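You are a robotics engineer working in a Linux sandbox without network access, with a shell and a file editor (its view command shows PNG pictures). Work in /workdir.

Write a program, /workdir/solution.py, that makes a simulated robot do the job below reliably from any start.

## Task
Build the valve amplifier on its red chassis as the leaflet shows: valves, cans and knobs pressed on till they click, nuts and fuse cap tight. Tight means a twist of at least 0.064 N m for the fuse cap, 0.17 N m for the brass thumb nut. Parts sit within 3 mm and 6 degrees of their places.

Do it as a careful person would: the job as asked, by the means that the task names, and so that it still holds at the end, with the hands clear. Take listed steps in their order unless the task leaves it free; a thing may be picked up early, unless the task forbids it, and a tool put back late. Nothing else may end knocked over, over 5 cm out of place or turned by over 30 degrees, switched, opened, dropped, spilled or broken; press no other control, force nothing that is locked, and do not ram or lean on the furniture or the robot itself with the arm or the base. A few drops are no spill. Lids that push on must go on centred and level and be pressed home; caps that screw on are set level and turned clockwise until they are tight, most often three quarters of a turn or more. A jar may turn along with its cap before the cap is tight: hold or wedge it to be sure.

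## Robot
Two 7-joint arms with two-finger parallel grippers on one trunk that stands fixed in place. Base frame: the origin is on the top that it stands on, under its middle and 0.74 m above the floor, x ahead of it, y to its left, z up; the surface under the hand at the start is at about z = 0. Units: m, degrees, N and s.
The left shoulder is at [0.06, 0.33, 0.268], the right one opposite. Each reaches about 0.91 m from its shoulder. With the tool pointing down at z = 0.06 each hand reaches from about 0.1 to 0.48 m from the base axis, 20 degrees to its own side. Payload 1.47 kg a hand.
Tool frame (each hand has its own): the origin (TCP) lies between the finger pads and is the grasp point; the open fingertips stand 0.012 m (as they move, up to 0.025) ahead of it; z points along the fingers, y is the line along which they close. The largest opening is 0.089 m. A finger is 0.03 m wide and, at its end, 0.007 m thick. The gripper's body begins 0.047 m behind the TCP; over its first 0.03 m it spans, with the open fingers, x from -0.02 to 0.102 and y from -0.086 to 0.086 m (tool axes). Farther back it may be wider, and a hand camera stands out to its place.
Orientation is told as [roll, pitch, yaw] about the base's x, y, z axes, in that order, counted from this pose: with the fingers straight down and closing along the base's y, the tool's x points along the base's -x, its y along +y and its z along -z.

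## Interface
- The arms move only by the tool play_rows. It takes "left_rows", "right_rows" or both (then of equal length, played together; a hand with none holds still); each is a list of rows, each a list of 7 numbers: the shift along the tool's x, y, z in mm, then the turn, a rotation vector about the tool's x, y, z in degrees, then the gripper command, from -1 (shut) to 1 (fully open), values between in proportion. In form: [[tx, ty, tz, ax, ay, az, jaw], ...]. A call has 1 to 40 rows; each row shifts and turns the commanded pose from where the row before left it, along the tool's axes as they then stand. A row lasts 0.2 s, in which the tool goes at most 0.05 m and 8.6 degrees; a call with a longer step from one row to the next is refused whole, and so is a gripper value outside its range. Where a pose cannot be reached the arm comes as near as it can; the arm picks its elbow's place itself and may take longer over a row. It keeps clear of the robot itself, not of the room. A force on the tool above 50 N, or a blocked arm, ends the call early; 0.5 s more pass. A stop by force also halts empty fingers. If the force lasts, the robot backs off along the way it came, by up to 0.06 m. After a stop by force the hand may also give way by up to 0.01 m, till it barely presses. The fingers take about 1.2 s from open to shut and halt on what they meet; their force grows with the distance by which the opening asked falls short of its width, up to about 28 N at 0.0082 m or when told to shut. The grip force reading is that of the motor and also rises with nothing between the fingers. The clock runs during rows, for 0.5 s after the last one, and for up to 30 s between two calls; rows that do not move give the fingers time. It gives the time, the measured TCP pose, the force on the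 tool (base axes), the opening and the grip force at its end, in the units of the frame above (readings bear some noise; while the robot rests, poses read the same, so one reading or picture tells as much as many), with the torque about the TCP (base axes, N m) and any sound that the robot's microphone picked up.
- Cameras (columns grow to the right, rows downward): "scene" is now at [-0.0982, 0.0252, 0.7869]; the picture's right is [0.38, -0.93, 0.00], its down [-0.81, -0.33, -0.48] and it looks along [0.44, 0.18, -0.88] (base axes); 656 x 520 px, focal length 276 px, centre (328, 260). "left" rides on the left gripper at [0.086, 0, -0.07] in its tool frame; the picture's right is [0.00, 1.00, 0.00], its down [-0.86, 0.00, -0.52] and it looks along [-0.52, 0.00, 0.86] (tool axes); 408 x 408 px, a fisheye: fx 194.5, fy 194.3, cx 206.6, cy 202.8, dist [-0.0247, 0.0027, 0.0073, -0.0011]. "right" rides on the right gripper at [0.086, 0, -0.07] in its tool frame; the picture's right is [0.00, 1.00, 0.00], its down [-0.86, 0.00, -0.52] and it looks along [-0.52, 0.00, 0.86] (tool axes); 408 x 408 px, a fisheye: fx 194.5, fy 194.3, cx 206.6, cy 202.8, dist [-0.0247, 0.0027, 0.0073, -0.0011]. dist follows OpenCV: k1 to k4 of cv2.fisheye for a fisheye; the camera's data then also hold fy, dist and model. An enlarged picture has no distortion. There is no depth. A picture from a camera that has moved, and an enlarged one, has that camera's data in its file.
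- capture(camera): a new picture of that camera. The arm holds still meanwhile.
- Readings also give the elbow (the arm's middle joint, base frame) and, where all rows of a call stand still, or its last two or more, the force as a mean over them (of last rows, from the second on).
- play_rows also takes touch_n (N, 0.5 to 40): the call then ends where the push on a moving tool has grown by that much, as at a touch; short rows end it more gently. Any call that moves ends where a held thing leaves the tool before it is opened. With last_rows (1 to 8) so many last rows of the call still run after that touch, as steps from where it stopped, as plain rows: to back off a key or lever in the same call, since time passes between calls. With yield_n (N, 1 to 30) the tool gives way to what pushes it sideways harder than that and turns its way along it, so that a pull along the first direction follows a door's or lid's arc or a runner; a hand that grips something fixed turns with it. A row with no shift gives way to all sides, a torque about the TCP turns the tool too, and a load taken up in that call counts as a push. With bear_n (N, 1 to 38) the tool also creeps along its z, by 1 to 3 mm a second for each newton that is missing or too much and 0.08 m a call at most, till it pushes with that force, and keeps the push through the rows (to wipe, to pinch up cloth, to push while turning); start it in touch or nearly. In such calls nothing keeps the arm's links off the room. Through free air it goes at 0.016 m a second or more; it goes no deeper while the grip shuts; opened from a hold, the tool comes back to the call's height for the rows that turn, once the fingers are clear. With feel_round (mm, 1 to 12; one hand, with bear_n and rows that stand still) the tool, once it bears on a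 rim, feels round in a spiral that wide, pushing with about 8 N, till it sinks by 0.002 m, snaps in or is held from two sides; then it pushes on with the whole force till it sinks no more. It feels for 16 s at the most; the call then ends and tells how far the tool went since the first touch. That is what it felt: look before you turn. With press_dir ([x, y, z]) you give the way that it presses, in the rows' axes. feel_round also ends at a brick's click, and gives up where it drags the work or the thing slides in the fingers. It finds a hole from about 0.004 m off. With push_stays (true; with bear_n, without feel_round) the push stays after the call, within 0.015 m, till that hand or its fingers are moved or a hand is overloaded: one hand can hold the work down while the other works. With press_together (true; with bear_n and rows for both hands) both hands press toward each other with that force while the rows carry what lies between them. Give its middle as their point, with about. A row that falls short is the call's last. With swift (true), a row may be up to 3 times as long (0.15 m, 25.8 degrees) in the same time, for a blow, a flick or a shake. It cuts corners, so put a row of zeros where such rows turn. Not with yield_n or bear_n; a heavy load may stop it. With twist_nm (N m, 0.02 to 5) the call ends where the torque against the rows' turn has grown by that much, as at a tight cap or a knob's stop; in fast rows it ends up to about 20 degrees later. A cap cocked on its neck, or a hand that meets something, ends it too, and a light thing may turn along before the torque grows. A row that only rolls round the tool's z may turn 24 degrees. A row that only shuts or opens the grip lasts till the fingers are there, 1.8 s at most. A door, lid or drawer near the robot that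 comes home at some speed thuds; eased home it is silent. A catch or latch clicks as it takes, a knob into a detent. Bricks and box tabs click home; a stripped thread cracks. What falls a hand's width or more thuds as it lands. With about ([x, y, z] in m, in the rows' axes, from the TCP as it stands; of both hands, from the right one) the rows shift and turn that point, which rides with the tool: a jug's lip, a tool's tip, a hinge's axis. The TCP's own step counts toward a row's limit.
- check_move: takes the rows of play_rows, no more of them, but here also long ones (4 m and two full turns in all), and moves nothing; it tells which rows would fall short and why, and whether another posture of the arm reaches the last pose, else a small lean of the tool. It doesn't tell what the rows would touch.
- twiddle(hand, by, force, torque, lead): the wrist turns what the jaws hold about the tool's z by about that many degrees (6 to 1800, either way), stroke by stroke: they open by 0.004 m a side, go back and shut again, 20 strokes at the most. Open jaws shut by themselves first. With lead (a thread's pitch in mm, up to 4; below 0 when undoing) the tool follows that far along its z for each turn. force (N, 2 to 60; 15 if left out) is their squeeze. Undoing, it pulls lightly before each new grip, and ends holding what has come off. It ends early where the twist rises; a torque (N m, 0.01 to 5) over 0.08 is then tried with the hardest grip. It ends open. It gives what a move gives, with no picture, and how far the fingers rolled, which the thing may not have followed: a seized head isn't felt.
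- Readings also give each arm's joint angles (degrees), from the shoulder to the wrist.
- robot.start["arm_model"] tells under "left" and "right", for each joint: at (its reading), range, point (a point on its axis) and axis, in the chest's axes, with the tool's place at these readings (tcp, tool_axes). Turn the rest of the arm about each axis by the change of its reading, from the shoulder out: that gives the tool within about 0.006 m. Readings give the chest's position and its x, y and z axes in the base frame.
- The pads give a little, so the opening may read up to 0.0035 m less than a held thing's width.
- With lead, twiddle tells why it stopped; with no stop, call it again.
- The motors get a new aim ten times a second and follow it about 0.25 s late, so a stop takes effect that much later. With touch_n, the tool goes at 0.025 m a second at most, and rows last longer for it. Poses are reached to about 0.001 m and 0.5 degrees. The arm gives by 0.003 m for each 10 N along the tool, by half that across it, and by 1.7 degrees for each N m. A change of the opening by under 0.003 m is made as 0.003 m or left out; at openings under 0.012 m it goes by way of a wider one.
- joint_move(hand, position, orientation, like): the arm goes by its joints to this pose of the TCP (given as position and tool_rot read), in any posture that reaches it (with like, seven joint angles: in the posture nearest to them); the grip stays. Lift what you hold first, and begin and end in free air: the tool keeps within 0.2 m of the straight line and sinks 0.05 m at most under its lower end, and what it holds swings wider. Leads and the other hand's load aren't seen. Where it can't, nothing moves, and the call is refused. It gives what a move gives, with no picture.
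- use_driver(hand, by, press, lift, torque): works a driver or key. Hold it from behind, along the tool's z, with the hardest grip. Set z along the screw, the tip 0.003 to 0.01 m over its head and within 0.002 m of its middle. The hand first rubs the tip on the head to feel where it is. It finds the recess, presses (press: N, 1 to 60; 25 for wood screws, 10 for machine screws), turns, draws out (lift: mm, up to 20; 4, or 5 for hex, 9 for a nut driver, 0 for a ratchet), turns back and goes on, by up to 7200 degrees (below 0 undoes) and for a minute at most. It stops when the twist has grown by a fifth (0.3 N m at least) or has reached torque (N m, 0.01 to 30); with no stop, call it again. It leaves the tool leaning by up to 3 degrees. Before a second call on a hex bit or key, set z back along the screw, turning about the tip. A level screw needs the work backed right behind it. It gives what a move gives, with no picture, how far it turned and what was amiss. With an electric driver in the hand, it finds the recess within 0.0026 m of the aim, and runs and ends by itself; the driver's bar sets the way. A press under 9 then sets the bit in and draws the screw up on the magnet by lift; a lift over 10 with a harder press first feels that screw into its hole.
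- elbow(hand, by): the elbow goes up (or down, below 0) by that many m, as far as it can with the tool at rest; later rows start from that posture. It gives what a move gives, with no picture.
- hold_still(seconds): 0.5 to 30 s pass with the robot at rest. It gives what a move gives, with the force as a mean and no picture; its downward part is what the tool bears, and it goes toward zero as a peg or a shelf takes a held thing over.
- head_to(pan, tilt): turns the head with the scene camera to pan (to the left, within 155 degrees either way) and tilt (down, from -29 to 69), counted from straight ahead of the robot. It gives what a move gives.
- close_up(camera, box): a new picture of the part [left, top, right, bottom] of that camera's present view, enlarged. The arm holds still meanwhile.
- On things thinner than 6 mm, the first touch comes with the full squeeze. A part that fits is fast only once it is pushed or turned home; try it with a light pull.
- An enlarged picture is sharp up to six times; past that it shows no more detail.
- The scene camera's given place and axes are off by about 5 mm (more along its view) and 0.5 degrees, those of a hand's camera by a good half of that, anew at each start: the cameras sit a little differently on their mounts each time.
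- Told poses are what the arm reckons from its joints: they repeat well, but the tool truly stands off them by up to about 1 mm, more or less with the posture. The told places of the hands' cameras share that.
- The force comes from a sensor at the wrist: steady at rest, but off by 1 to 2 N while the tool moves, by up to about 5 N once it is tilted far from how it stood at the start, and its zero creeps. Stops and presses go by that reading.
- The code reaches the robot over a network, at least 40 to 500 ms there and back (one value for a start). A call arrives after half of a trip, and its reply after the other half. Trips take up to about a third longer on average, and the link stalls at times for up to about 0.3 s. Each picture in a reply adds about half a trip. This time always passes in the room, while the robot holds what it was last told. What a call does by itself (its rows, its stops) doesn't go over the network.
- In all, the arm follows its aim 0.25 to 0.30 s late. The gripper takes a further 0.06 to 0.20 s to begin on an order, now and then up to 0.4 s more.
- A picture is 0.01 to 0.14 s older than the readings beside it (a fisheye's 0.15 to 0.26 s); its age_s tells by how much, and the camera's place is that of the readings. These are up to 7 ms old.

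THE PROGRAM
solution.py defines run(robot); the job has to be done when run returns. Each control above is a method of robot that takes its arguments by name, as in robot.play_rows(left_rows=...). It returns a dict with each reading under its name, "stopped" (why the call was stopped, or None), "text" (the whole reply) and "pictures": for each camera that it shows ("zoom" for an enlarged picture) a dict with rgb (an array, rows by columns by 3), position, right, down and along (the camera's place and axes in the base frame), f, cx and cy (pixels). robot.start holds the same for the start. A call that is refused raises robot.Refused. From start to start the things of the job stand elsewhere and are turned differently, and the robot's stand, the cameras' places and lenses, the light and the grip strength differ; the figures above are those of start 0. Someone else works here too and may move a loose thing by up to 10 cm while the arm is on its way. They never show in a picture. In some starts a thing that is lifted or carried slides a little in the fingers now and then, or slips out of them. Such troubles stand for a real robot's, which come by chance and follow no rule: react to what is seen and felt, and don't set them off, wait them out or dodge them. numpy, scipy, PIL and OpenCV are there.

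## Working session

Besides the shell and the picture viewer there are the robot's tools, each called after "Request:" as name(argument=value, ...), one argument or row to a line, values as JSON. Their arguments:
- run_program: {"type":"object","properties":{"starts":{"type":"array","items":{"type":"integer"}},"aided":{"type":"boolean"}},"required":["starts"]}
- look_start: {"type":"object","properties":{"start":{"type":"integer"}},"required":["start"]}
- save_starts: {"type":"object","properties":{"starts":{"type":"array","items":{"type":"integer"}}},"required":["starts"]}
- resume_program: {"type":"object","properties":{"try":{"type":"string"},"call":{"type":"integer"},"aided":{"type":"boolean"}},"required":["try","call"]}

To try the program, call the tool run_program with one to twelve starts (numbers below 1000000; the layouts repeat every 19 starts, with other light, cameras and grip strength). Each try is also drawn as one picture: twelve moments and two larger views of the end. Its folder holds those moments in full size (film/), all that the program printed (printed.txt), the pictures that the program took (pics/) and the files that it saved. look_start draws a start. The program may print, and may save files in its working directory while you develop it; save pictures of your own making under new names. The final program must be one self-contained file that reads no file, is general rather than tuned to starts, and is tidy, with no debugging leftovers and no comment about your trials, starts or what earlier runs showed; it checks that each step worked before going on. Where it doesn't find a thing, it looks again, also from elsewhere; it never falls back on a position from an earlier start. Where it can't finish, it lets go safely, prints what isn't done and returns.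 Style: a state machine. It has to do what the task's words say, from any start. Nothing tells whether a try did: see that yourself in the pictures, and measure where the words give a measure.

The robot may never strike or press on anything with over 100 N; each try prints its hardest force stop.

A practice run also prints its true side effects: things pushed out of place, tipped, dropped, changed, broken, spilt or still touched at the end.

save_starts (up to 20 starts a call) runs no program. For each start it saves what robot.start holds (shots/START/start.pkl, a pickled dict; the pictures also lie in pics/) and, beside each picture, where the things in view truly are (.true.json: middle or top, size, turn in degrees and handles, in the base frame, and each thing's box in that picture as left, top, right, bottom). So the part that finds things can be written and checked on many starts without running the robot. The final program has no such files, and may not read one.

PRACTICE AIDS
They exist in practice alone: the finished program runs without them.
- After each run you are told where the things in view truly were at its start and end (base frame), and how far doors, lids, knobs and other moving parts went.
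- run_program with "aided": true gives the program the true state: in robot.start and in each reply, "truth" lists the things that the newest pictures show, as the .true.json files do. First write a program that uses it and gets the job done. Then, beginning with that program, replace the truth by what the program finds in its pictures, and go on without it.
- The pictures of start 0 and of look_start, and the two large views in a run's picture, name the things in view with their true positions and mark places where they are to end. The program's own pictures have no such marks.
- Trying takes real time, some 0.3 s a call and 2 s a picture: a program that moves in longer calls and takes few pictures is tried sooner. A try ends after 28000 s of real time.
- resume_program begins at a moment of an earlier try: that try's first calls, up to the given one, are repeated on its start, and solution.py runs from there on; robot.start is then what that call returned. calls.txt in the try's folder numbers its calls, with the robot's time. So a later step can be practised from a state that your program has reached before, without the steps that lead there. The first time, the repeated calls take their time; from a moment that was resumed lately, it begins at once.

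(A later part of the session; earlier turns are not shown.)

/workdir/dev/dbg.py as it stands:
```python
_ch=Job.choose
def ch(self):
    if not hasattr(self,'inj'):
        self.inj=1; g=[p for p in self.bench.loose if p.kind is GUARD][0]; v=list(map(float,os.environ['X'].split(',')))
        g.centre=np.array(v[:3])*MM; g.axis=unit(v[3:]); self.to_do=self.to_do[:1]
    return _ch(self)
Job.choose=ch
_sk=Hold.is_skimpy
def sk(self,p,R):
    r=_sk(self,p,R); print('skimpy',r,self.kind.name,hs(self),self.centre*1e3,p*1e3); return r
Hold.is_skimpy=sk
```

```bash
cd /workdir/dev; cat sim.py; cat wrap.py
```

```text
from lib import *
import re
build(globals()); G=globals()
cv2.setNumThreads(1)
np.set_printoptions(precision=1,suppress=True,linewidth=200)
V=os.environ.get('V')
def hs(h): return 'end' if abs(h.axis[1])>.5 else f'phi{np.degrees(np.arctan2(h.axis[0],-h.axis[2])):.0f}[{h.pad_span()[0]*1e3:.0f},{h.pad_span()[1]*1e3:.0f}]'
class Kin(FakeRobot):
    def __init__(s,S):
        s.start=startof(S); s.r={k:v for k,v in s.start.items() if k not in('pictures','arm_model')}; s.t=0; s.n=0; s.turned=0; s.bad=[]
    def run(s,kw):
        out={}
        for h in OTHER:
            if h+'_rows' in kw:
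                p,R=s.job.rig.pose(h); P=[]
                for r in kw[h+'_rows']:
                    p=p+R@np.array(r[:3])*MM; R=R@rotation(r[3:6]); P.append((p,R))
                out[h]=P,s.job.rig.arms[h].solve(*stacked(P))
        return out
    def check_move(s,**kw):
        s.t+=.3; return {'text':'fall short' if any(v[1][1].min()<-25 for v in s.run(kw).values()) else 'ok'}
    def elbow(s,**kw): return s.r
    def joint_move(s,hand,like,position,orientation):
        if np.linalg.norm(np.array(position)-s.r[hand+'_position'])>.001: s.job.line+=' JOINTPARK'
        r=s.r=dict(s.r); r[hand+'_position']=np.array(position); r[hand+'_tool_rot']=np.array(orientation); r[hand+'_joint angles']=np.array(like); s.t+=2; return r
    def play_rows(s,**kw):
        r=s.r=dict(s.r); r['text']=''; r['stopped']=None; j=s.job; s.n+=1
        for h,(P,(q,e)) in s.run(kw).items():
            rows=np.array(kw[h+'_rows']); k=3 if kw.get('swift') else 1
            assert len(rows)<=40 and np.linalg.norm(rows[:,:3],axis=1).max()<=50*k+1e-6, rows
            roll=np.abs(rows[:,:5]).max(1)==0
            assert (np.linalg.norm(rows[:,3:6],axis=1)<=np.where(roll,max(24,8.6*k),8.6*k)).all(), rows
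            p,R=P[-1]; dt=.2*len(rows)
            if 'touch_n' in kw and sys._getframe(6).f_code.co_name=='put_down' or 'touch_n' in kw and sys._getframe(7).f_code.co_name=='put_down': p=p+.008*UP
            if 'touch_n' in kw: dt=max(dt,np.linalg.norm(rows[:,:3],axis=1).sum()/25)
            if 'feel_round' in kw or kw.get('bear_n')==3: p=p-j.above_seat()*UP; r['text']='heard: snap'; dt=6; s.turned=0
            if 'twist_nm' in kw:
                a=np.linalg.norm(rows[:,3:6],axis=1).sum(); s.angle=a if not s.turned else s.angle; s.turned+=a
                if s.turned>(1800 if j.planner.step.kind is NUT else 1050): r['stopped']='torque'
            r[h+'_position']=p; r[h+'_tool_rot']=Rotation.from_matrix(R*[-1,1,-1]).as_euler('xyz',degrees=True); r[h+'_joint angles']=q[-1]
            w=(rows[-1,6]+1)/2*FULL_OPENING
            if w==0:
                f=sys._getframe()
                while f.f_code.co_name not in('pick','pass_over','tighten') and f.f_back: f=f.f_back
                w=r[h+'_grip_width'] if r[h+'_grip_force']>5 else f.f_locals['hold'].width if 'hold' in f.f_locals else 0
                r[h+'_grip_force']=28
            else: r[h+'_grip_force']=0
            r[h+'_grip_width']=w
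        s.t+=dt+.8; return r
def view(self,hand,middle,half): return None
Eyes.view=view
def inspect(self,part):
    half=part.kind.length/2+.025
    across_arm = bearing(part.centre - self.rig.arms[nearer_hand(part.centre)].foot) + 90
    azimuth = bearing(part.axis) if abs(part.axis[2]) < 0.8 and part.kind is not GUARD else across_arm
    self.views(part.centre, min(half, 0.15), azimuth, 28, max(0.22, 2 * half))
    if abs(part.axis[2])>.975: part.axis=UP*np.sign(part.axis[2])
    return part
Eyes.inspect=inspect
Eyes.check_chassis=lambda self,hand: self.face_dials(hand,self.bench.chassis)
Eyes.check_hold=lambda self,hand,hold: hold
Job.sits=lambda self,h,z: True
Job.winds_up=lambda self,*a: True
for name in [s.name.lower() for s in State][:-1]:
    def w(self,f=getattr(Job,name),name=name):
        t=time.time(); n=len(self.to_do); nxt=f(self); o=''
        if name=='pick' and self.hold: o=f' {self.hand[0].upper()} {hs(self.hold)} lean{angle_between(self.rig.pose(self.hand)[1][:,2],-UP):.0f}'
        if name=='pass_over': o=f' {hs(self.hold)}'
        if name=='tighten': o=f' {self.hand[0].upper()} {self.rig.robot.angle:.0f} lean{angle_between(self.rig.pose(self.hand)[1][:,2],-UP):.0f}'
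        if name=='fit': o=f' lean{angle_between(self.rig.pose(self.hand)[1][:,2],-UP):.0f}'
        if name in('pick','pass_over','fit','put_down','clear_way','tighten','recover','search','drag'): self.line+=f' {name}{o} |'
        if len(self.to_do)<n:
            if V or any(x in self.line for x in('put_down','clear','recover','JOINT')) or re.search('(fit|tighten . .{2,3}) lean[1-9]',self.line): print(S,LEAFLET[15-n].name,self.line,f't={self.rig.robot.t:.0f} cpu={time.time()-self.t0:.0f}',flush=True)
            self.line=''
        return nxt
    setattr(Job,name,w)
_route=Mover.route
def route(self,hand,goal,detour,beside=()):
    r=_route(self,hand,goal,detour,beside)
    if r is None and os.environ.get('D'):
        start=self.rig.pose(hand); points=self.skin(hand); solids=[*self.bench.solids(),*beside]
        def who(P):
            g=np.array([gaps(points,*stacked(P),[s],.02) for s in solids]); k,i=np.unravel_index(g.argmin(),g.shape); return f'{g.min()*1e3:.0f}@{P[i][0]*1e3} by {solids[k].centre*1e3}'
        print('  ROUTE',hand,start[0]*1e3,f'{bearing(start[1][:,0]):.0f}','->',goal[0]*1e3,f'{bearing(goal[1][:,0]):.0f}','other',self.rig.pose(OTHER[hand])[0]*1e3)
        for height in (.175,.29):
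            a,b=self.raised(hand,start,points,height),self.raised(hand,goal,points,height); ac=self.sweep(hand,a,b)
            print('    ',height,self.rig.arms[hand].solve(*stacked([a,b]))[1],ac and who([q for a_,b_ in itertools.pairwise([a,*ac]) for q in line(a_,b_,.02,7)]),'| up',who(line(start,a,.015,8)),'| down',who(line(b,goal,.015,8)))
    return r
Mover.route=route
if os.environ.get('X'): exec(open('dbg.py').read())
for S in map(int,sys.argv[1:]):
    rb=Kin(S); job=rb.job=Job(rb); b=world(S,G)[1]; job.bench.__dict__.update(b.__dict__); job.line=''; job.t0=time.time()
    job.survey=lambda: State.CHOOSE; job.surveyed=True; job.search=lambda: State.DONE
    K=int(os.environ.get('K',0)); job.to_do=job.to_do[K:]; job.bench.fitted=list(LEAFLET[:K])
    for st in LEAFLET[:K]: job.bench.loose.remove(max((p for p in job.bench.loose if p.kind is st.kind),key=lambda p:p.score))
    job.run(); print(S,f't={rb.t:.0f} calls={rb.n} cpu={time.time()-job.t0:.0f}',job.line,flush=True)


# ---- development wrapper
import pickle as _pk, time as _tm, traceback as _tb, sys as _sys
np.set_printoptions(precision=1,suppress=True,linewidth=250)
CFG={}
class _Stop(BaseException): pass
class _W:
    def __init__(s,robot):
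        s._r=robot; s.start=robot.start; s.Refused=robot.Refused; s.n=0; s.f=open('log.txt','w'); s.t=0; s.rec=[]; s.truth=[]; s.tag=''; s.line=''; s.bad=0; s.turned=0
    def note(s,*a): print(f'   [{s.n}]',*a,file=s.f,flush=True)
    def __getattr__(s,name):
        def f(**kw):
            try: r=getattr(s._r,name)(**kw)
            except s._r.Refused as e: s.note('REFUSED',name,e); raise
            s.n+=1
            hs=[h for h in('left','right') if h+'_rows' in kw or kw.get('hand')==h]
            a={k:(len(v) if k.endswith('rows') and not isinstance(v,int) else np.round(v,2).tolist() if not isinstance(v,(str,bool)) else v) for k,v in kw.items() if k!='box'}
            ex=[l[:330].split('; the commanded')[0] for l in r['text'].split('\n') if not l.startswith(('left_','right_','time','chest','head pan','left joints','right joints'))]
            o=''
            if 'left_position' in r:
                s.t=r['time']
                for h in hs: o+=f" {h[0].upper()} {(np.array(r[h+'_position'])*1000).round(1).tolist()} {r[h+'_tool_rot']} F{r[h+'_ft_force']} T{r[h+'_wrist_torque']} w{r[h+'_grip_width']*1000:.1f}/{r[h+'_grip_force']} q{np.round(r[h+'_joint angles']).astype(int).tolist()}"
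            if name=='close_up':
                s.truth=r.get('truth',[]); j=s.job; h=kw['camera']
                s.rec.append(dict(n=s.n,tag=s.tag,hand=h,pic=r['pictures']['zoom'],pose=j.rig.pose(h),opening=j.rig.opening(h),truth=s.truth,error=j.rig.cameras[h].error,wood=j.rig.cameras[h].wood,
                    hold=j.hold and (j.hold.kind.name,j.hold.centre,j.hold.axis,j.hold.width),part=j.part and (j.part.kind.name,j.part.centre,j.part.axis),step=j.to_do and j.to_do[0].name))
            for w in('leant','out of reach','thud','crack'):
                if w in r['text'] and name!='check_move': s.line+=f' !{w}@{s.n}'
            print(s.n,f'{s.t:.1f}',name,' '.join(f'{k}={v}' for k,v in a.items()),o.replace(', ',','),*(ex if name!='close_up' else []),file=s.f,flush=True)
            if s.t>CFG.get('tmax',1500): raise _Stop()
            return r
        return f
_KEY={'rectifier':'rectifier','power valve':'power','small valve':'small','screening can':'screening can','fuse cap':'fuse cap','knob':'knob','thumb nut':'nut','fuse':'fuse','valve guard':'guard'}
def _true(part):
    T=[t for t in DEV.truth if _KEY[part.kind.name] in t['name'] and 'board' not in t['name'] and (part.kind is not FUSE or t['name']=='fuse')]
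    if not T: return ''
    t=min(T,key=lambda t:np.linalg.norm(t['centre']-part.centre)); return f" err{(part.centre-t['centre'])*1e3} tilt {angle_between(part.axis,UP):.0f}/{t['tilt']}"
def _hs(h): return 'end' if abs(h.axis[1])>.5 else f'phi{np.degrees(np.arctan2(h.axis[0],-h.axis[2])):.0f}[{h.pad_span()[0]*1e3:.0f},{h.pad_span()[1]*1e3:.0f}]x{h.centre[0]*1e3:.0f}'
def _tag(name,after=None):
    f=getattr(Eyes,name)
    def w(self,*a,**k):
        old=DEV.tag; DEV.tag=name
        try: r=f(self,*a,**k)
        finally: DEV.tag=old
        if after: after(self,r,*a)
        return r
    setattr(Eyes,name,w)
def _ch(self,r,*a):
    c=self.bench.chassis; t=[t for t in DEV.truth if 'chassis' in t['name']]
    DEV.note('CHASSIS',f'{c.x*1e3:.1f} {c.y*1e3:.1f} {wrap(c.yaw):.2f}',t and (t[0]['centre'],t[0]['yaw']),[(h,k.error*[1e3,1e3,1e3,1,1,1]) for h,k in self.rig.cameras.items()] if len(a)==2 else '')
_tag('inspect',lambda s,r,p: DEV.note('INSPECT',p.kind.name,p.centre*1e3,'->',r and f'{r.centre*1e3} {np.round(r.axis,2).tolist()} s{r.score:.2f}'+_true(r)))
_tag('check_hold',lambda s,r,h,hold: DEV.note('HOLD',_hs(hold),_true(hold.part(*s.rig.pose(h))),'->',_hs(r),_true(r.part(*s.rig.pose(h)))))
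_tag('survey',lambda s,r,*a: DEV.note('SURVEY',[(p.kind.name,np.round(p.centre*1e3).astype(int).tolist(),round(float(p.score),2)) for p in s.bench.loose]))
for _n in('check_chassis','calibrate','find_chassis'): _tag(_n,_ch)
def _state(name):
    f=getattr(Job,name)
    def w(self):
        DEV.job=self; t=_tm.process_time(); n=len(self.to_do); nm=n and self.to_do[0].name; DEV.note('==',name.upper(),self.to_do[0].name if self.to_do else '')
        try: nxt=f(self)
        except Setback as e:
            DEV.note('SETBACK',e); DEV.line+=f' X{name}@{DEV.n}'; DEV.bad+=1
            if DEV.bad>CFG.get('bad',99): print(e); raise _Stop()
            raise
        o=''
        if name in('pick','pass_over') and self.hold: o=f' {self.hand[0].upper()} {_hs(self.hold)}'; DEV.note(o)
        if name in('put_down','clear_way','search','drag'): DEV.line+=' '+name
        DEV.note(f'cpu {_tm.process_time()-t:.1f}')
        if len(self.to_do)<n:
            if DEV.line: print(f'{nm} t={DEV.t:.0f}{DEV.line}')
            DEV.line=''
        if name=='survey' and 'steps' in CFG:
            k=CFG['steps']; k=k(self) if callable(k) else k; self.to_do=[LEAFLET[i] for i in k]; self.bench.fitted=[LEAFLET[i] for i in CFG.get('virtual',[])]
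        return nxt
    setattr(Job,name,w)
for _s in list(State)[:-1]: _state(_s.name.lower())
_wu=Job.winds_up
def _winds(self,hold,angle,twist):
    r=_wu(self,hold,angle,twist); DEV.note('WINDS',r,f'{self.twist(hold)-twist+self.planner.step.twist:.2f} after {DEV.turned:.0f}'); 
    if r: DEV.line+=f' tight{self.twist(hold)-twist+self.planner.step.twist:.2f}@{DEV.turned:.0f}'; DEV.turned=0
    return r
Job.winds_up=_winds
_sb=Job.swing_back
def _swb(self,*a):
    r=_sb(self,*a); DEV.turned+=r[1]; return r
Job.swing_back=_swb
_ri=Rig.__init__
def _rinit(self,robot):
    if 'start' not in CFG or robot.start.get('time',1)==0: return _ri(self,robot)
    now=robot.start; robot.start=CFG['start']
    for p in robot.start['pictures'].values(): p['rgb']=np.zeros((408,408,3))
    _ri(self,robot); self.reading=now; self.jaws={h:self.opening(h) for h in OTHER}
Rig.__init__=_rinit
_run=run
def run(robot):
    global DEV
    DEV=_W(robot); t0=_tm.time()
    try: _run(DEV)
    except _Stop: print('dev stop')
    except Exception: print(_tb.format_exc()[-900:])
    print(f'end t={DEV.t:.0f} calls={DEV.n} real={_tm.time()-t0:.0f} cpu={_tm.process_time():.0f}',DEV.line)
    if CFG.get('rec',1): _pk.dump(DEV.rec,open('rec.pkl','wb'))
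_pr0=Job.press
def _pr1(self,force,rows,**o):
    r=_pr0(self,force,rows,**o)
    if 'twist_nm' not in o and self.hold is not None and self.planner.step: DEV.note('PRESS',self.planner.step.kind.name,force,'round' if 'feel_round' in o else len(rows),f'{self.above_seat()*1e3:.1f}','CLICK'*self.rig.clicked)
    return r
Job.press=_pr1
```

```bash
cd /workdir/dev; sed -i 's/p=p+.008\*UP/p=p+.02*UP/' sim.py; (timeout 500 python sim.py 13 3 > /tmp/s1.txt 2>&1 &) ; timeout 500 python sim.py 108 16 > /tmp/s2.txt 2>&1; sleep 20; cat /tmp/s1.txt /tmp/s2.txt | cut -c1-260
```

```text
Traceback (most recent call last):
  File "/workdir/dev/sim.py", line 92, in <module>
    rb=Kin(S); job=rb.job=Job(rb); b=world(S,G)[1]; job.bench.__dict__.update(b.__dict__); job.line=''; job.t0=time.time()
                                     ~~~~~^^^^^
  File "/workdir/dev/lib.py", line 50, in world
    rig=ns['Rig'](FakeRobot(S)); b=ns['Bench'](rig.arms.values()); d=pickle.load(open(f'/workdir/dev/bench{S}.pkl','rb'))
                                                                                 ~~~~^^^^^^^^^^^^^^^^^^^^^^^^^^^^^^^^^^^
FileNotFoundError: [Errno 2] No such file or directory: '/workdir/dev/bench13.pkl'
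108 first small valve  pick L end lean40 | put_down | pick R phi-90[-32,-2] lean0 | pass_over phi0[7,44] | fit lean0 | t=209 cpu=15
108 left knob  pick L phi-15[-6,37] lean15 | fit lean15 | t=982 cpu=60
The amplifier is built.
108 t=1018 calls=455 cpu=65 
Traceback (most recent call last):
  File "/workdir/dev/sim.py", line 92, in <module>
    rb=Kin(S); job=rb.job=Job(rb); b=world(S,G)[1]; job.bench.__dict__.update(b.__dict__); job.line=''; job.t0=time.time()
                                     ~~~~~^^^^^
  File "/workdir/dev/lib.py", line 50, in world
    rig=ns['Rig'](FakeRobot(S)); b=ns['Bench'](rig.arms.values()); d=pickle.load(open(f'/workdir/dev/bench{S}.pkl','rb'))
                                                                                 ~~~~^^^^^^^^^^^^^^^^^^^^^^^^^^^^^^^^^^^
FileNotFoundError: [Errno 2] No such file or directory: '/workdir/dev/bench16.pkl'
```

```bash
cd /workdir/dev; cat src/00_head.py src/10_robot.py src/20_chassis.py
```

```text
"""Builds the valve amplifier in the order of its leaflet.

The hand cameras find the chassis and the loose parts. Each part is picked up, passed to the other
hand if it does not stand upright, felt into its place and pressed or screwed home.
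Lengths are in metres, except in the tables marked mm; angles are in degrees.
"""
import itertools
from contextlib import suppress
from dataclasses import dataclass, replace
from enum import Enum, auto
from functools import cache, cached_property, partial, reduce

import cv2
import numpy as np
from scipy.optimize import least_squares
from scipy.spatial import cKDTree
from scipy.spatial.transform import Rotation

MM = 1e-3
UP = np.array([0.0, 0.0, 1.0])
OTHER = {"left": "right", "right": "left"}


class Setback(Exception):
    """A step did not work out, and the state machine has to recover."""


# ---------------------------------------------------------------------------------------------- geometry

def unit(v):
    v = np.asarray(v, float)
    return v / np.maximum(np.linalg.norm(v, axis=-1, keepdims=True), 1e-12)


def rotation(vector):
    return Rotation.from_rotvec(vector, degrees=True).as_matrix()


def rotation_vector(R):
    return Rotation.from_matrix(R).as_rotvec(degrees=True)


def heading(angle):
    angle = np.radians(angle)
    return np.stack([np.cos(angle), np.sin(angle), np.zeros_like(angle)], -1)


def bearing(v):
    return np.degrees(np.arctan2(v[..., 1], v[..., 0]))


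def wrap(angle):
    return (angle + 180) % 360 - 180


def angle_between(a, b):
    return np.degrees(np.arccos(np.clip(np.sum(a * b, -1), -1, 1)))


def frame(z, x=None):
    """Axes with the given z, and with x as near as can be to the given one (by default a level one)."""
    z = unit(z)
    x = np.cross(UP, z) + [1e-6, 0, 0] if x is None else np.asarray(x, float)
    x = unit(x - np.sum(x * z, -1, keepdims=True) * z)
    return np.stack(np.broadcast_arrays(x, np.cross(z, x), z), -1)


def grid(*axes):
    """All combinations of the given values, one column for each."""
    return [a.ravel() for a in np.meshgrid(*axes, indexing="ij")]


@dataclass
class Solid:
    """A box, or a cylinder along its own z."""
    centre: np.ndarray
    axes: np.ndarray
    half: np.ndarray
    round: bool = False

    @property
    def top(self):
        return self.centre[2] + np.abs(self.axes[2]) @ self.half

    def distance(self, points):
        x, y, z = np.abs(np.tensordot(self.axes, points - self.centre, (0, -1)))
        x, y = (-1.0, np.sqrt(x * x + y * y)) if self.round else (x, y)
        over = [x - self.half[0], y - self.half[1], z - self.half[2]]
        return np.sqrt(sum(np.maximum(each, 0) ** 2 for each in over)) + np.minimum(reduce(np.maximum, over), 0)

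    def surface(self, step):
        """Points on its skin, about a step apart."""
        x, y, z = (np.linspace(-h, h, int(2 * h / step) + 2) for h in self.half)
        if self.round:
            angle, z = grid(np.linspace(0, 360, max(8, int(6.3 * self.half[0] / step)), endpoint=False), z)
            local = self.half[0] * heading(angle) + z[:, None] * UP
        else:
            local = np.stack(grid(x, y, z), 1)
            local = local[np.isclose(np.abs(local), self.half).any(1)]
        return local @ self.axes.T + self.centre


def box(centre, size, yaw=0.0):
    return Solid(np.array(centre, float), rotation(yaw * UP), np.array(size) / 2)


def rod(start, end, radius):
    start, end = np.array(start, float), np.array(end, float)
    half = np.array([radius, radius, np.linalg.norm(end - start) / 2])
    return Solid((start + end) / 2, frame(end - start), half, True)


def placed(points, p, R):
    """Points given in tool axes, as they stand at each of the poses."""
    return points @ np.swapaxes(R, -1, -2) + p[..., None, :]


def clearance(points, solids):
    return np.min([solid.distance(points) for solid in solids], 0)


def bunched(points):
    """The points in equal bunches of near neighbours."""
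    bunches = np.resize(points, (1, 1 << len(points).bit_length(), 3))
    while bunches.shape[1] > 64:
        widest = np.ptp(bunches, axis=1).argmax(1)[:, None, None]
        order = np.argsort(np.take_along_axis(bunches, widest, 2), 1)
        bunches = np.take_along_axis(bunches, order, 1).reshape(2 * len(bunches), -1, 3)
    return bunches


def gaps(points, p, R, solids, limit):
    """For each pose, the least distance of the points (tool axes) from the solids, up to the limit."""
    bunches = bunched(points)
    middles = bunches.mean(1)
    radii = np.linalg.norm(bunches - middles[:, None], axis=2).max(1)
    middles, least = placed(middles, p, R), np.full(len(p), limit)
    low, high = middles.min(0, initial=9), middles.max(0, initial=-9)
    for solid in solids:
        reach = np.abs(solid.axes) @ solid.half + limit + radii[:, None]
        some = np.flatnonzero(((low < solid.centre + reach) & (high > solid.centre - reach)).all(1))
        pose, k = np.nonzero((solid.distance(middles[:, some]) - radii[some] < least[:, None]) & (least[:, None] > -0.005))
        np.minimum.at(least, pose, solid.distance(placed(bunches[some[k]], p[pose], R[pose])).min(1))
    return least


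# ---------------------------------------------------------------------------------------------- the robot

FULL_OPENING = 0.0887
PAD_WIDTH, PAD_LENGTH = 0.030, 0.037
MAST = rod([0, 0, 0], [-0.03, 0, 0.7], 0.055)
PARK = {"left": (45, 0.45, 0.28), "right": (-20, 0.36, 0.28)}   # bearing and distance from the shoulder, height


def tip_depth(opening):
    """How far the fingertips stand ahead of the TCP; the fingers swing on 55 mm links."""
    return np.sqrt(0.055 ** 2 - (opening / 2 - 0.009) ** 2) - 0.0299


def pointing_down(camera_bearing):
    return frame(-UP, heading(camera_bearing))


def finger_points(opening):
    """The skin of both fingers and their links, in tool axes."""
    inner, tip = opening / 2 / MM, tip_depth(opening) / MM
    pieces = [box([0, inner + 3.5, tip - 18.5], [30, 7, 37]).surface(5),
              box([0, inner + 10, tip - 25], [15, 6, 32]).surface(7),
              box([0, inner + 11, tip - 52], [30, 14, 30]).surface(10)]
    elbow = min(inner + 52, 86)
    for a, b in (((inner + 15, tip - 40), (elbow, tip - 66)), ((elbow, tip - 68), (50, tip - 92))):
        pieces += [np.linspace([x, *a], [x, *b], 10) for x in (-8, 0, 8)]
    finger = np.vstack(pieces) * MM
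    return np.vstack([finger, finger * [1, -1, 1]])


def body_points():
    """The skin of the gripper's body, its camera and the wrist, in tool axes."""
    pieces = []
    for z in np.arange(-46, -159, -8):
        share = min((-46 - z) / 104, 1)
        ring = heading(np.arange(0, 360, 10.0))
        ring = np.sign(ring) * np.abs(ring) ** (0.5 + 0.4 * share)
        pieces.append(ring * [28 + 9 * share, 51 - 7 * share ** 3, 0] + [4 - 4 * share, 0, z])
    pieces += [pieces[0] * [scale, scale, 1] for scale in (0.35, 0.7)]
    pieces += [rod([0, 0, -165], [0, 0, -285], 52).surface(8),
               box([-45, 0, -101], [26, 36, 38]).surface(9),
               Solid(np.array([89.0, 0, -82]), rotation([0, -31, 0]), np.array([14.0, 14, 12])).surface(8),
               rod([33, 0, -120], [80, 0, -90], 6).surface(9)]
    return np.vstack(pieces) * MM


BODY_POINTS = body_points()


@cache
def hand_points(opening):
    return np.vstack([finger_points(opening), BODY_POINTS])


class Arm:
    """Kinematics of one arm, from the robot's own description of it."""

    def __init__(self, model, chest, chest_axes):
        chest_axes = np.array(chest_axes)
        self.at = np.array(model["at"])
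        self.low, self.high = np.array(model["range"]).T
        self.points = np.array(model["point"]) @ chest_axes + chest
        self.axes = unit(np.array(model["axis"]) @ chest_axes)
        self.tcp = np.array(model["tcp"]) @ chest_axes + chest
        tool = np.array(model["tool_axes"]) @ chest_axes
        self.tool = frame(tool[2], tool[0])
        self.shoulder = self.points[1]
        self.foot = self.shoulder * [1, 1, 0]

    def forward(self, q):
        """For rows of joint angles: the tool's position and axes, and each joint's point and axis."""
        turn, shift = np.tile(np.eye(3), (len(q), 1, 1)), np.zeros((len(q), 3))
        points, axes = [], []
        for j in range(7):
            points.append(turn @ self.points[j] + shift)
            axes.append(turn @ self.axes[j])
            turn = turn @ rotation(self.axes[j] * (q[:, j, None] - self.at[j]))
            shift = points[-1] - turn @ self.points[j]
        return turn @ self.tcp + shift, turn @ self.tool, np.stack(points, 1), np.stack(axes, 1)

    def solve(self, p, R):
        """For rows of poses: the elbow-up joint angles, and their ease (degrees left to the nearest limit)."""
        wrist = p - 0.27 * R[:, :, 2] - self.shoulder
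        span = np.linalg.norm(wrist, axis=1)
        q = np.zeros((len(p), 7))
        q[:, 0] = np.sign(self.axes[0, 2]) * bearing(wrist)
        q[:, 1] = np.interp(span, [0.2, 0.45, 0.68], [-45, 0, 50])
        q[:, 3] = np.interp(span, [0.2, 0.45, 0.68], [160, 110, 35])
        q[:, 5] = 180 - q[:, 3] - q[:, 1]
        roll = np.einsum("ni,nij->nj", R[:, :, 0], self.forward(q)[1])
        q[:, 6] = bearing(roll) * np.sign(self.axes[6] @ self.tool[:, 2])
        free = [0, 1, 3, 4, 5, 6]
        for _ in range(16):
            at, turn, points, axes = self.forward(q)
            miss = np.c_[p - at, 0.2 * np.radians(rotation_vector(R @ np.swapaxes(turn, 1, 2)))]
            J = np.concatenate([np.cross(axes, at[:, None] - points), 0.2 * axes], 2)[:, free]
            step = np.degrees(np.linalg.solve(J @ np.swapaxes(J, 1, 2) + 1e-4 * np.eye(6), J @ miss[..., None]))
            q[:, free] += step[..., 0] / np.maximum(1, np.abs(step).max(1) / 25)
        q[:, 6] = wrap(q[:, 6])
        low = np.maximum(self.low, [-110, -100, -90, 30, -140, 5, -160])
        high = np.minimum(self.high, [110, 100, 90, 180, 140, 170, 160])
        past_mast = MAST.distance(np.linspace(points[:, 3], points[:, 6], 6)).min(0) - 0.05
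        ease = np.minimum(np.minimum(q - low, high - q).min(1), 500 * past_mast)
        return q, np.where(np.linalg.norm(miss, axis=1) < 0.0005, ease, -180)

    def column(self):
        return [rod(self.foot, self.foot + 0.09 * UP, 0.078), rod(self.foot, self.shoulder + 0.06 * UP, 0.072)]

    def links(self, q):
        """The moving links at these joint angles, with the berth that the controller gives them."""
        tcp, _, points, axes = (a[0] for a in self.forward(np.array([q])))
        housing = rod(self.shoulder, self.shoulder + 0.135 * np.sign(self.axes[0, 2]) * axes[1], 0.066)
        return [housing] + [rod(a, b, 0.07) for a, b in itertools.pairwise([*points[[1, 3, 4, 6]], tcp])]


class Rig:
    """The robot's controls, told in poses of the base frame. All moves start from the measured pose."""

    def __init__(self, robot):
        self.robot = robot
        self.reading = start = robot.start
        self.arms = {hand: Arm(start["arm_model"][hand], start["chest position"], start["chest axes"])
                     for hand in OTHER}
        self.jaws = {hand: self.opening(hand) for hand in OTHER}
        self.clicked = False   # set whenever a click is heard
        self.cameras = {hand: Camera(start["pictures"][hand], *self.pose(hand)) for hand in OTHER}

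    def pose(self, hand):
        turn = Rotation.from_euler("xyz", self.reading[hand + "_tool_rot"], degrees=True).as_matrix()
        return np.array(self.reading[hand + "_position"]), turn * [-1, 1, -1]

    def opening(self, hand):
        return self.reading[hand + "_grip_width"]

    def force(self, hand):
        return np.array(self.reading[hand + "_ft_force"])

    def torque(self, hand):
        return np.array(self.reading[hand + "_wrist_torque"])

    def joints(self, hand):
        return np.array(self.reading[hand + "_joint angles"])

    def call(self, name, **arguments):
        try:
            reply = getattr(self.robot, name)(**arguments)
        except self.robot.Refused as refusal:
            raise Setback(f"{name} was refused: {refusal}") from refusal
        if "left_position" in reply:
            self.reading = reply
            self.clicked |= "snap" in reply["text"]
        return reply

    def row(self, hand, shift=(0, 0, 0), turn=(0, 0, 0)):
        jaw = np.clip(2 * self.jaws[hand] / FULL_OPENING - 1, -1, 1)
        return [float(v) for v in (*np.divide(shift, MM), *turn, jaw)]

    def rows(self, hand, poses):
        return [self.row(hand, (p1 - p0) @ R0, rotation_vector(R0.T @ R1))
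                for (p0, R0), (p1, R1) in itertools.pairwise([self.pose(hand), *poses])]

    def play(self, hand, rows, **options):
        """Plays the rows; tells why they were stopped, if they were."""
        for first in range(0, len(rows), 40):
            if self.call("play_rows", **{hand + "_rows": rows[first:first + 40]}, **options)["stopped"]:
                break
        return self.reading["stopped"]

    def follow(self, hand, poses, **options):
        return self.play(hand, self.rows(hand, poses), **options)

    def reaches(self, hand, poses):
        """Asks the controller whether the hand can go through these poses without meeting the robot."""
        keep = np.unique(np.linspace(len(poses) - 1, 0, min(len(poses), 40)).round().astype(int))
        return "fall short" not in self.call("check_move", **{hand + "_rows": self.rows(hand, [poses[i] for i in keep])})["text"]

    def move_by_joints(self, hand, pose, posture):
        turn = Rotation.from_matrix(pose[1] * [-1, 1, -1]).as_euler("xyz", degrees=True)
        self.call("joint_move", hand=hand, position=pose[0].tolist(), orientation=turn.tolist(), like=posture.tolist())

    def move(self, hand, p, R=None, step=0.03, **options):
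        """Goes in a straight line; tells why it was stopped, if it was."""
        start = self.pose(hand)
        return self.follow(hand, line(start, (p, start[1] if R is None else R), step, 8), **options)

    def shift(self, hand, by, **options):
        return self.move(hand, self.pose(hand)[0] + by, **options)

    def grip(self, hand, opening):
        self.jaws[hand] = opening
        self.play(hand, [self.row(hand)])
        return self.opening(hand)

    def photograph(self, hand, points):
        """An enlarged picture that takes in the points."""
        camera = self.cameras[hand]
        return self.call("close_up", camera=hand, box=camera.box_round(points, *self.pose(hand)))["pictures"]["zoom"]


def line(start, end, step, turn):
    """Poses from one to another in steps of at most the given length and angle."""
    (p0, R0), (p1, R1) = start, end
    vector = rotation_vector(R1 @ R0.T)
    count = int(max(np.linalg.norm(p1 - p0) / step, np.linalg.norm(vector) / turn)) + 1
    return [(p0 + (p1 - p0) * k / count, rotation(vector * k / count) @ R0) for k in range(1, count + 1)]


class Camera:
    """A hand camera: its fisheye lens, its told place on the tool, the error found in that place,
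    and the tones in which it sees the bench top."""

    def __init__(self, picture, p, R):
        self.lens = np.array([[picture["f"], 0, picture["cx"]], [0, picture["fy"], picture["cy"]], [0, 0, 1]])
        self.distortion = np.array(picture["dist"], float)
        self.size = picture["rgb"].shape[0]
        self.place = (picture["position"] - p) @ R
        self.axes = R.T @ picture_axes(picture)
        self.error = np.zeros(6)
        self.wood = np.array([5.05, 0.43, 0.0])

    def box_round(self, points, p, R):
        rays = ((points - p) @ R - self.place) @ self.axes
        rays[:, 2] = np.maximum(rays[:, 2], 0.01)
        pixels = cv2.fisheye.projectPoints(rays[None], np.zeros(3), np.zeros(3), self.lens, self.distortion)[0][0]
        pixels = np.clip(pixels, 0, self.size)
        half = max(np.ptp(pixels, axis=0).max(), self.size / 6) / 2
        middle = np.clip((pixels.min(0) + pixels.max(0)) / 2, half, self.size - half)
        return [float(v) for v in np.clip([*(middle - half), *(middle + half)], 0, self.size)]


def picture_axes(picture):
    return frame(picture["along"], picture["right"])


def true_place(picture, error):
    axes = picture_axes(picture)
    return picture["position"] + axes @ error[:3], axes @ rotation(error[3:])


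def project(picture, error, points):
    eye, axes = true_place(picture, error)
    rays = (points - eye) @ axes
    return picture["f"] * rays[..., :2] / np.maximum(rays[..., 2:], 1e-3) + [picture["cx"] - 0.5, picture["cy"] - 0.5]


def on_level(picture, error, pixel, z):
    """Where the ray through a pixel meets the given height."""
    eye, axes = true_place(picture, error)
    ray = axes @ np.r_[(pixel - [picture["cx"] - 0.5, picture["cy"] - 0.5]) / picture["f"], 1]
    return eye + ray * (z - eye[2]) / ray[2]


# ---------------------------------------------------------------------------------------------- the chassis

# mm, in the chassis's own axes: x along the row of sockets, y toward the transformers, z up from the bench
DECK, TOPS = 45, 99   # the heights of the deck and of the transformers
DIALS = [(-100, -57), (-45, -57), (10, -57)]
POSTS = [(-119, -5), (119, -5)]
POWER_SOCKETS = [(24, -5), (78, -5)]
SMALL_SOCKETS = [(-82, -5), (-36, -5)]
RECTIFIER_SOCKET = (0, 56)
FUSE_HOLDER = (90, -59)
CHASSIS_SOLIDS = [("box", 0, 0, 0, DECK, 270, 170), *[("box", x, 55, DECK, TOPS, 72, 46) for x in (-87, 87)],
                  *[("rod", x, y, DECK, 153, 6) for x, y in POSTS],
                  *[("rod", x, y, DECK, 60, 3) for x, y in DIALS], ("rod", *FUSE_HOLDER, DECK, 58, 7),
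                  *[("rod", x, y, DECK, 56, 17) for x, y in POWER_SOCKETS], ("rod", *RECTIFIER_SOCKET, DECK, 56, 16),
                  *[("rod", x, y, DECK, 56, 12) for x, y in SMALL_SOCKETS]]


@dataclass
class Chassis:
    x: float
    y: float
    yaw: float

    def at(self, local):
        """Base-frame places of points given in the chassis's mm."""
        return np.asarray(local, float) * MM @ rotation(self.yaw * UP).T + [self.x, self.y, 0]

    def solids(self):
        return [box(self.at([x, y, (low + high) / 2]), np.array([*size, high - low]) * MM, self.yaw) if shape == "box"
                else rod(self.at([x, y, low]), self.at([x, y, high]), size[0] * MM)
                for shape, x, y, low, high, *size in CHASSIS_SOLIDS]

    def updated(self, seen):
        """The pose after a new sighting: halfway to it if it differs no more than sightings do."""
        posts = [(*post, DECK) for post in POSTS]
        if np.linalg.norm(seen.at(posts) - self.at(posts), axis=1).max() > 0.002:
            return seen
        return Chassis((self.x + seen.x) / 2, (self.y + seen.y) / 2, (self.yaw + seen.yaw) / 2)

    def dial_marks(self):
        return self.at([(x, y + side, DECK) for x, y in DIALS for side in (-15, 15)])

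    def dial_strip(self):
        return self.at([[x, y, DECK] for x in (-135, 45) for y in (-92, -22)])


def lattice(xs, ys, z):
    return np.stack(np.broadcast_arrays(xs[:, None], ys[None, :], z), -1).astype(float)


def resample(picture, error, points):
    """The picture's colours at a lattice of points, and how many pixels inside its frame each of them lies."""
    pixels = project(picture, error, points).astype(np.float32)
    inside = np.minimum(pixels, picture["rgb"].shape[0] - 1 - pixels).min(-1)
    colours = cv2.remap(picture["rgb"].astype(np.float32), pixels, None, cv2.INTER_CUBIC, borderMode=cv2.BORDER_REPLICATE)
    return np.maximum(colours, 0), inside


def blurred(image, sigma):
    return cv2.GaussianBlur(image.astype(np.float32), (0, 0), sigma)


def disc(radius):
    return cv2.getStructuringElement(cv2.MORPH_ELLIPSE, (2 * radius + 1, 2 * radius + 1))


def dial_pattern(step):
    """A filter for the eleven ticks that are printed round each knob's shaft."""
    span = np.arange(-72, 73) * step
    points = lattice(span, span, 0)[..., None, :]
    along, across = heading(90 + 28.0 * np.arange(-5, 6)), heading(28.0 * np.arange(-5, 6))
    ticks = np.exp(-((np.sum(points * along, -1) - 14.4) / 1.4) ** 4 - (np.sum(points * across, -1) / 0.5) ** 2).sum(-1)
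    band = np.abs(np.linalg.norm(points[..., 0, :], axis=-1) - 14.4) < 2.6
    return ((ticks / ticks.sum() - band / band.sum())).astype(np.float32)


DIAL_STEP = 0.25
DIAL_PATTERN = dial_pattern(DIAL_STEP)


def find_dials(picture, error, chassis, turns=(0,)):
    """The dials that show within 2 cm of where they are expected: {number: pixel}."""
    xs, ys = np.arange(-140, 50, DIAL_STEP), np.arange(-97, -17, DIAL_STEP)
    rows = [round((x - xs[0]) / DIAL_STEP) for x, _ in DIALS]
    best, found = 0, {}
    for turn in turns:
        points = replace(chassis, yaw=chassis.yaw + turn).at(lattice(xs, ys, DECK))
        colours, inside = resample(picture, error, points)
        light = np.log(blurred(colours[..., 1], 0.8) + 8)
        lines = np.tanh(cv2.morphologyEx(light, cv2.MORPH_TOPHAT, disc(4)) / 0.3) * (inside > 0)
        match = cv2.filter2D(lines.astype(np.float32), -1, DIAL_PATTERN, borderType=cv2.BORDER_CONSTANT)
        windows = [match[row - 90:row + 91] for row in rows]
        joint = sum(cv2.dilate(window, disc(4)) for window in windows)
        if joint.max() <= best:
            continue
        best, found = joint.max(), {}
        i, j = np.clip(np.unravel_index(joint.argmax(), joint.shape), 12, np.array(joint.shape) - 13)
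        for number, window in enumerate(windows):
            near = window[i - 10:i + 11, j - 10:j + 11]
            if near.max() > 0.15:
                weight = np.maximum(near - 0.7 * near.max(), 0)[..., None]
                row = rows[number] - 90 + i
                centre = (points[row - 10:row + 11, j - 10:j + 11] * weight).sum((0, 1)) / weight.sum()
                found[number] = project(picture, error, centre)
    return found


def fit_chassis(chassis, sightings, cameras, calibrate):
    """The chassis pose that explains the sightings (hand, picture, dials), and the worst miss in metres.
    With calibrate, the errors in the hand cameras' places are solved for along with it."""
    hands = sorted({hand for hand, _, _ in sightings}) if calibrate else []
    spread = np.array([0.003, 0.003, 0.005, 0.25, 0.25, 0.2])

    def errors_of(values):
        return {hand: camera.error for hand, camera in cameras.items()} | dict(zip(hands, values[3:].reshape(-1, 6) * spread))

    def misses(values):
        errors, guess = errors_of(values), Chassis(*values[:3])
        return [np.array([on_level(picture, errors[hand], pixel, DECK * MM) - guess.at([*DIALS[number], DECK])
                          for number, pixel in dials.items()])[:, :2] for hand, picture, dials in sightings if dials]

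    def residuals(values):
        """The arm's own error shifts a whole picture, so that the shape in it counts for more than its place."""
        weighted = [np.r_[miss.mean(0) / 0.0005, (miss - miss.mean(0)).ravel() / 0.00015] for miss in misses(values)]
        return np.concatenate([*weighted, values[3:], [(values[2] - chassis.yaw) / 5]])

    values = least_squares(residuals, np.r_[chassis.x, chassis.y, chassis.yaw, np.zeros(6 * len(hands))], x_scale="jac").x
    for hand, error in errors_of(values).items():
        cameras[hand].error = error
    return Chassis(*values[:3]), np.abs(np.vstack(misses(values))).max()
```

```bash
cd /workdir/dev; ls bench*.pkl | tr '\n' ' '; (timeout 500 python sim.py 100 102 > /tmp/s1.txt 2>&1 &) ; timeout 500 python sim.py 111 117 > /tmp/s2.txt 2>&1; sleep 10; cat /tmp/s1.txt /tmp/s2.txt | cut -c1-260
```

```text
bench100.pkl bench101.pkl bench102.pkl bench103.pkl bench104.pkl bench105.pkl bench106.pkl bench107.pkl bench108.pkl bench109.pkl bench110.pkl bench111.pkl bench112.pkl bench113.pkl bench114.pkl bench115.pkl bench116.pkl bench117.pkl bench118.pkl 100 second can  pick | clear_way | pick L phi-45[-8,39] lean45 | put_down | pick L end lean10 | put_down | pick R phi-90[-24,6] lean0 | pass_over phi0[16,53] | fit lean0 | t=392 cpu=79
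100 first nut  pick L phi-15[-5,39] lean15 | fit lean15 | tighten L 260 lean0 | t=568 cpu=89
100 left knob  pick L phi-45[-10,37] lean45 | fit lean45 | t=1059 cpu=128
100 right knob  pick L phi-30[-8,39] lean0 | fit lean30 | t=1089 cpu=136
The amplifier is built.
100 t=1094 calls=490 cpu=137 
102 first small valve  pick L phi75[-8,31] lean17 | put_down | pick R phi-90[-32,-2] lean0 | pass_over phi0[7,44] | fit lean0 | t=219 cpu=19
111 second power valve  pick R phi-90[-49,-19] lean10 | pass_over phi-15[-7,36] | fit lean15 | t=130 cpu=13
111 first nut  pick R phi45[-10,37] lean43 | fit lean45 | tighten L 300 lean0 | t=500 cpu=49
111 second nut  pick R phi105[-16,22] lean15 | put_down | pick R phi-90[-28,2] lean0 | pass_over phi0[2,39] | fit lean0 | tighten L 260 lean0 | t=674 cpu=62
The amplifier is built.
111 t=1046 calls=467 cpu=102 
117 second small valve  pick L phi90[6,36] lean4 | put_down | pick R phi-90[-36,-6] lean0 | pass_over phi0[2,39] | fit lean0 | t=270 cpu=25
117 middle knob  pick L phi-45[-8,39] lean45 | fit lean45 | t=983 cpu=81
117 left knob  pick L phi-45[-10,37] lean45 | fit lean45 | t=1020 cpu=88
117 right knob  pick L phi30[-8,39] lean30 | fit lean30 | t=1053 cpu=97
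The amplifier is built.
117 t=1057 calls=453 cpu=97 
```

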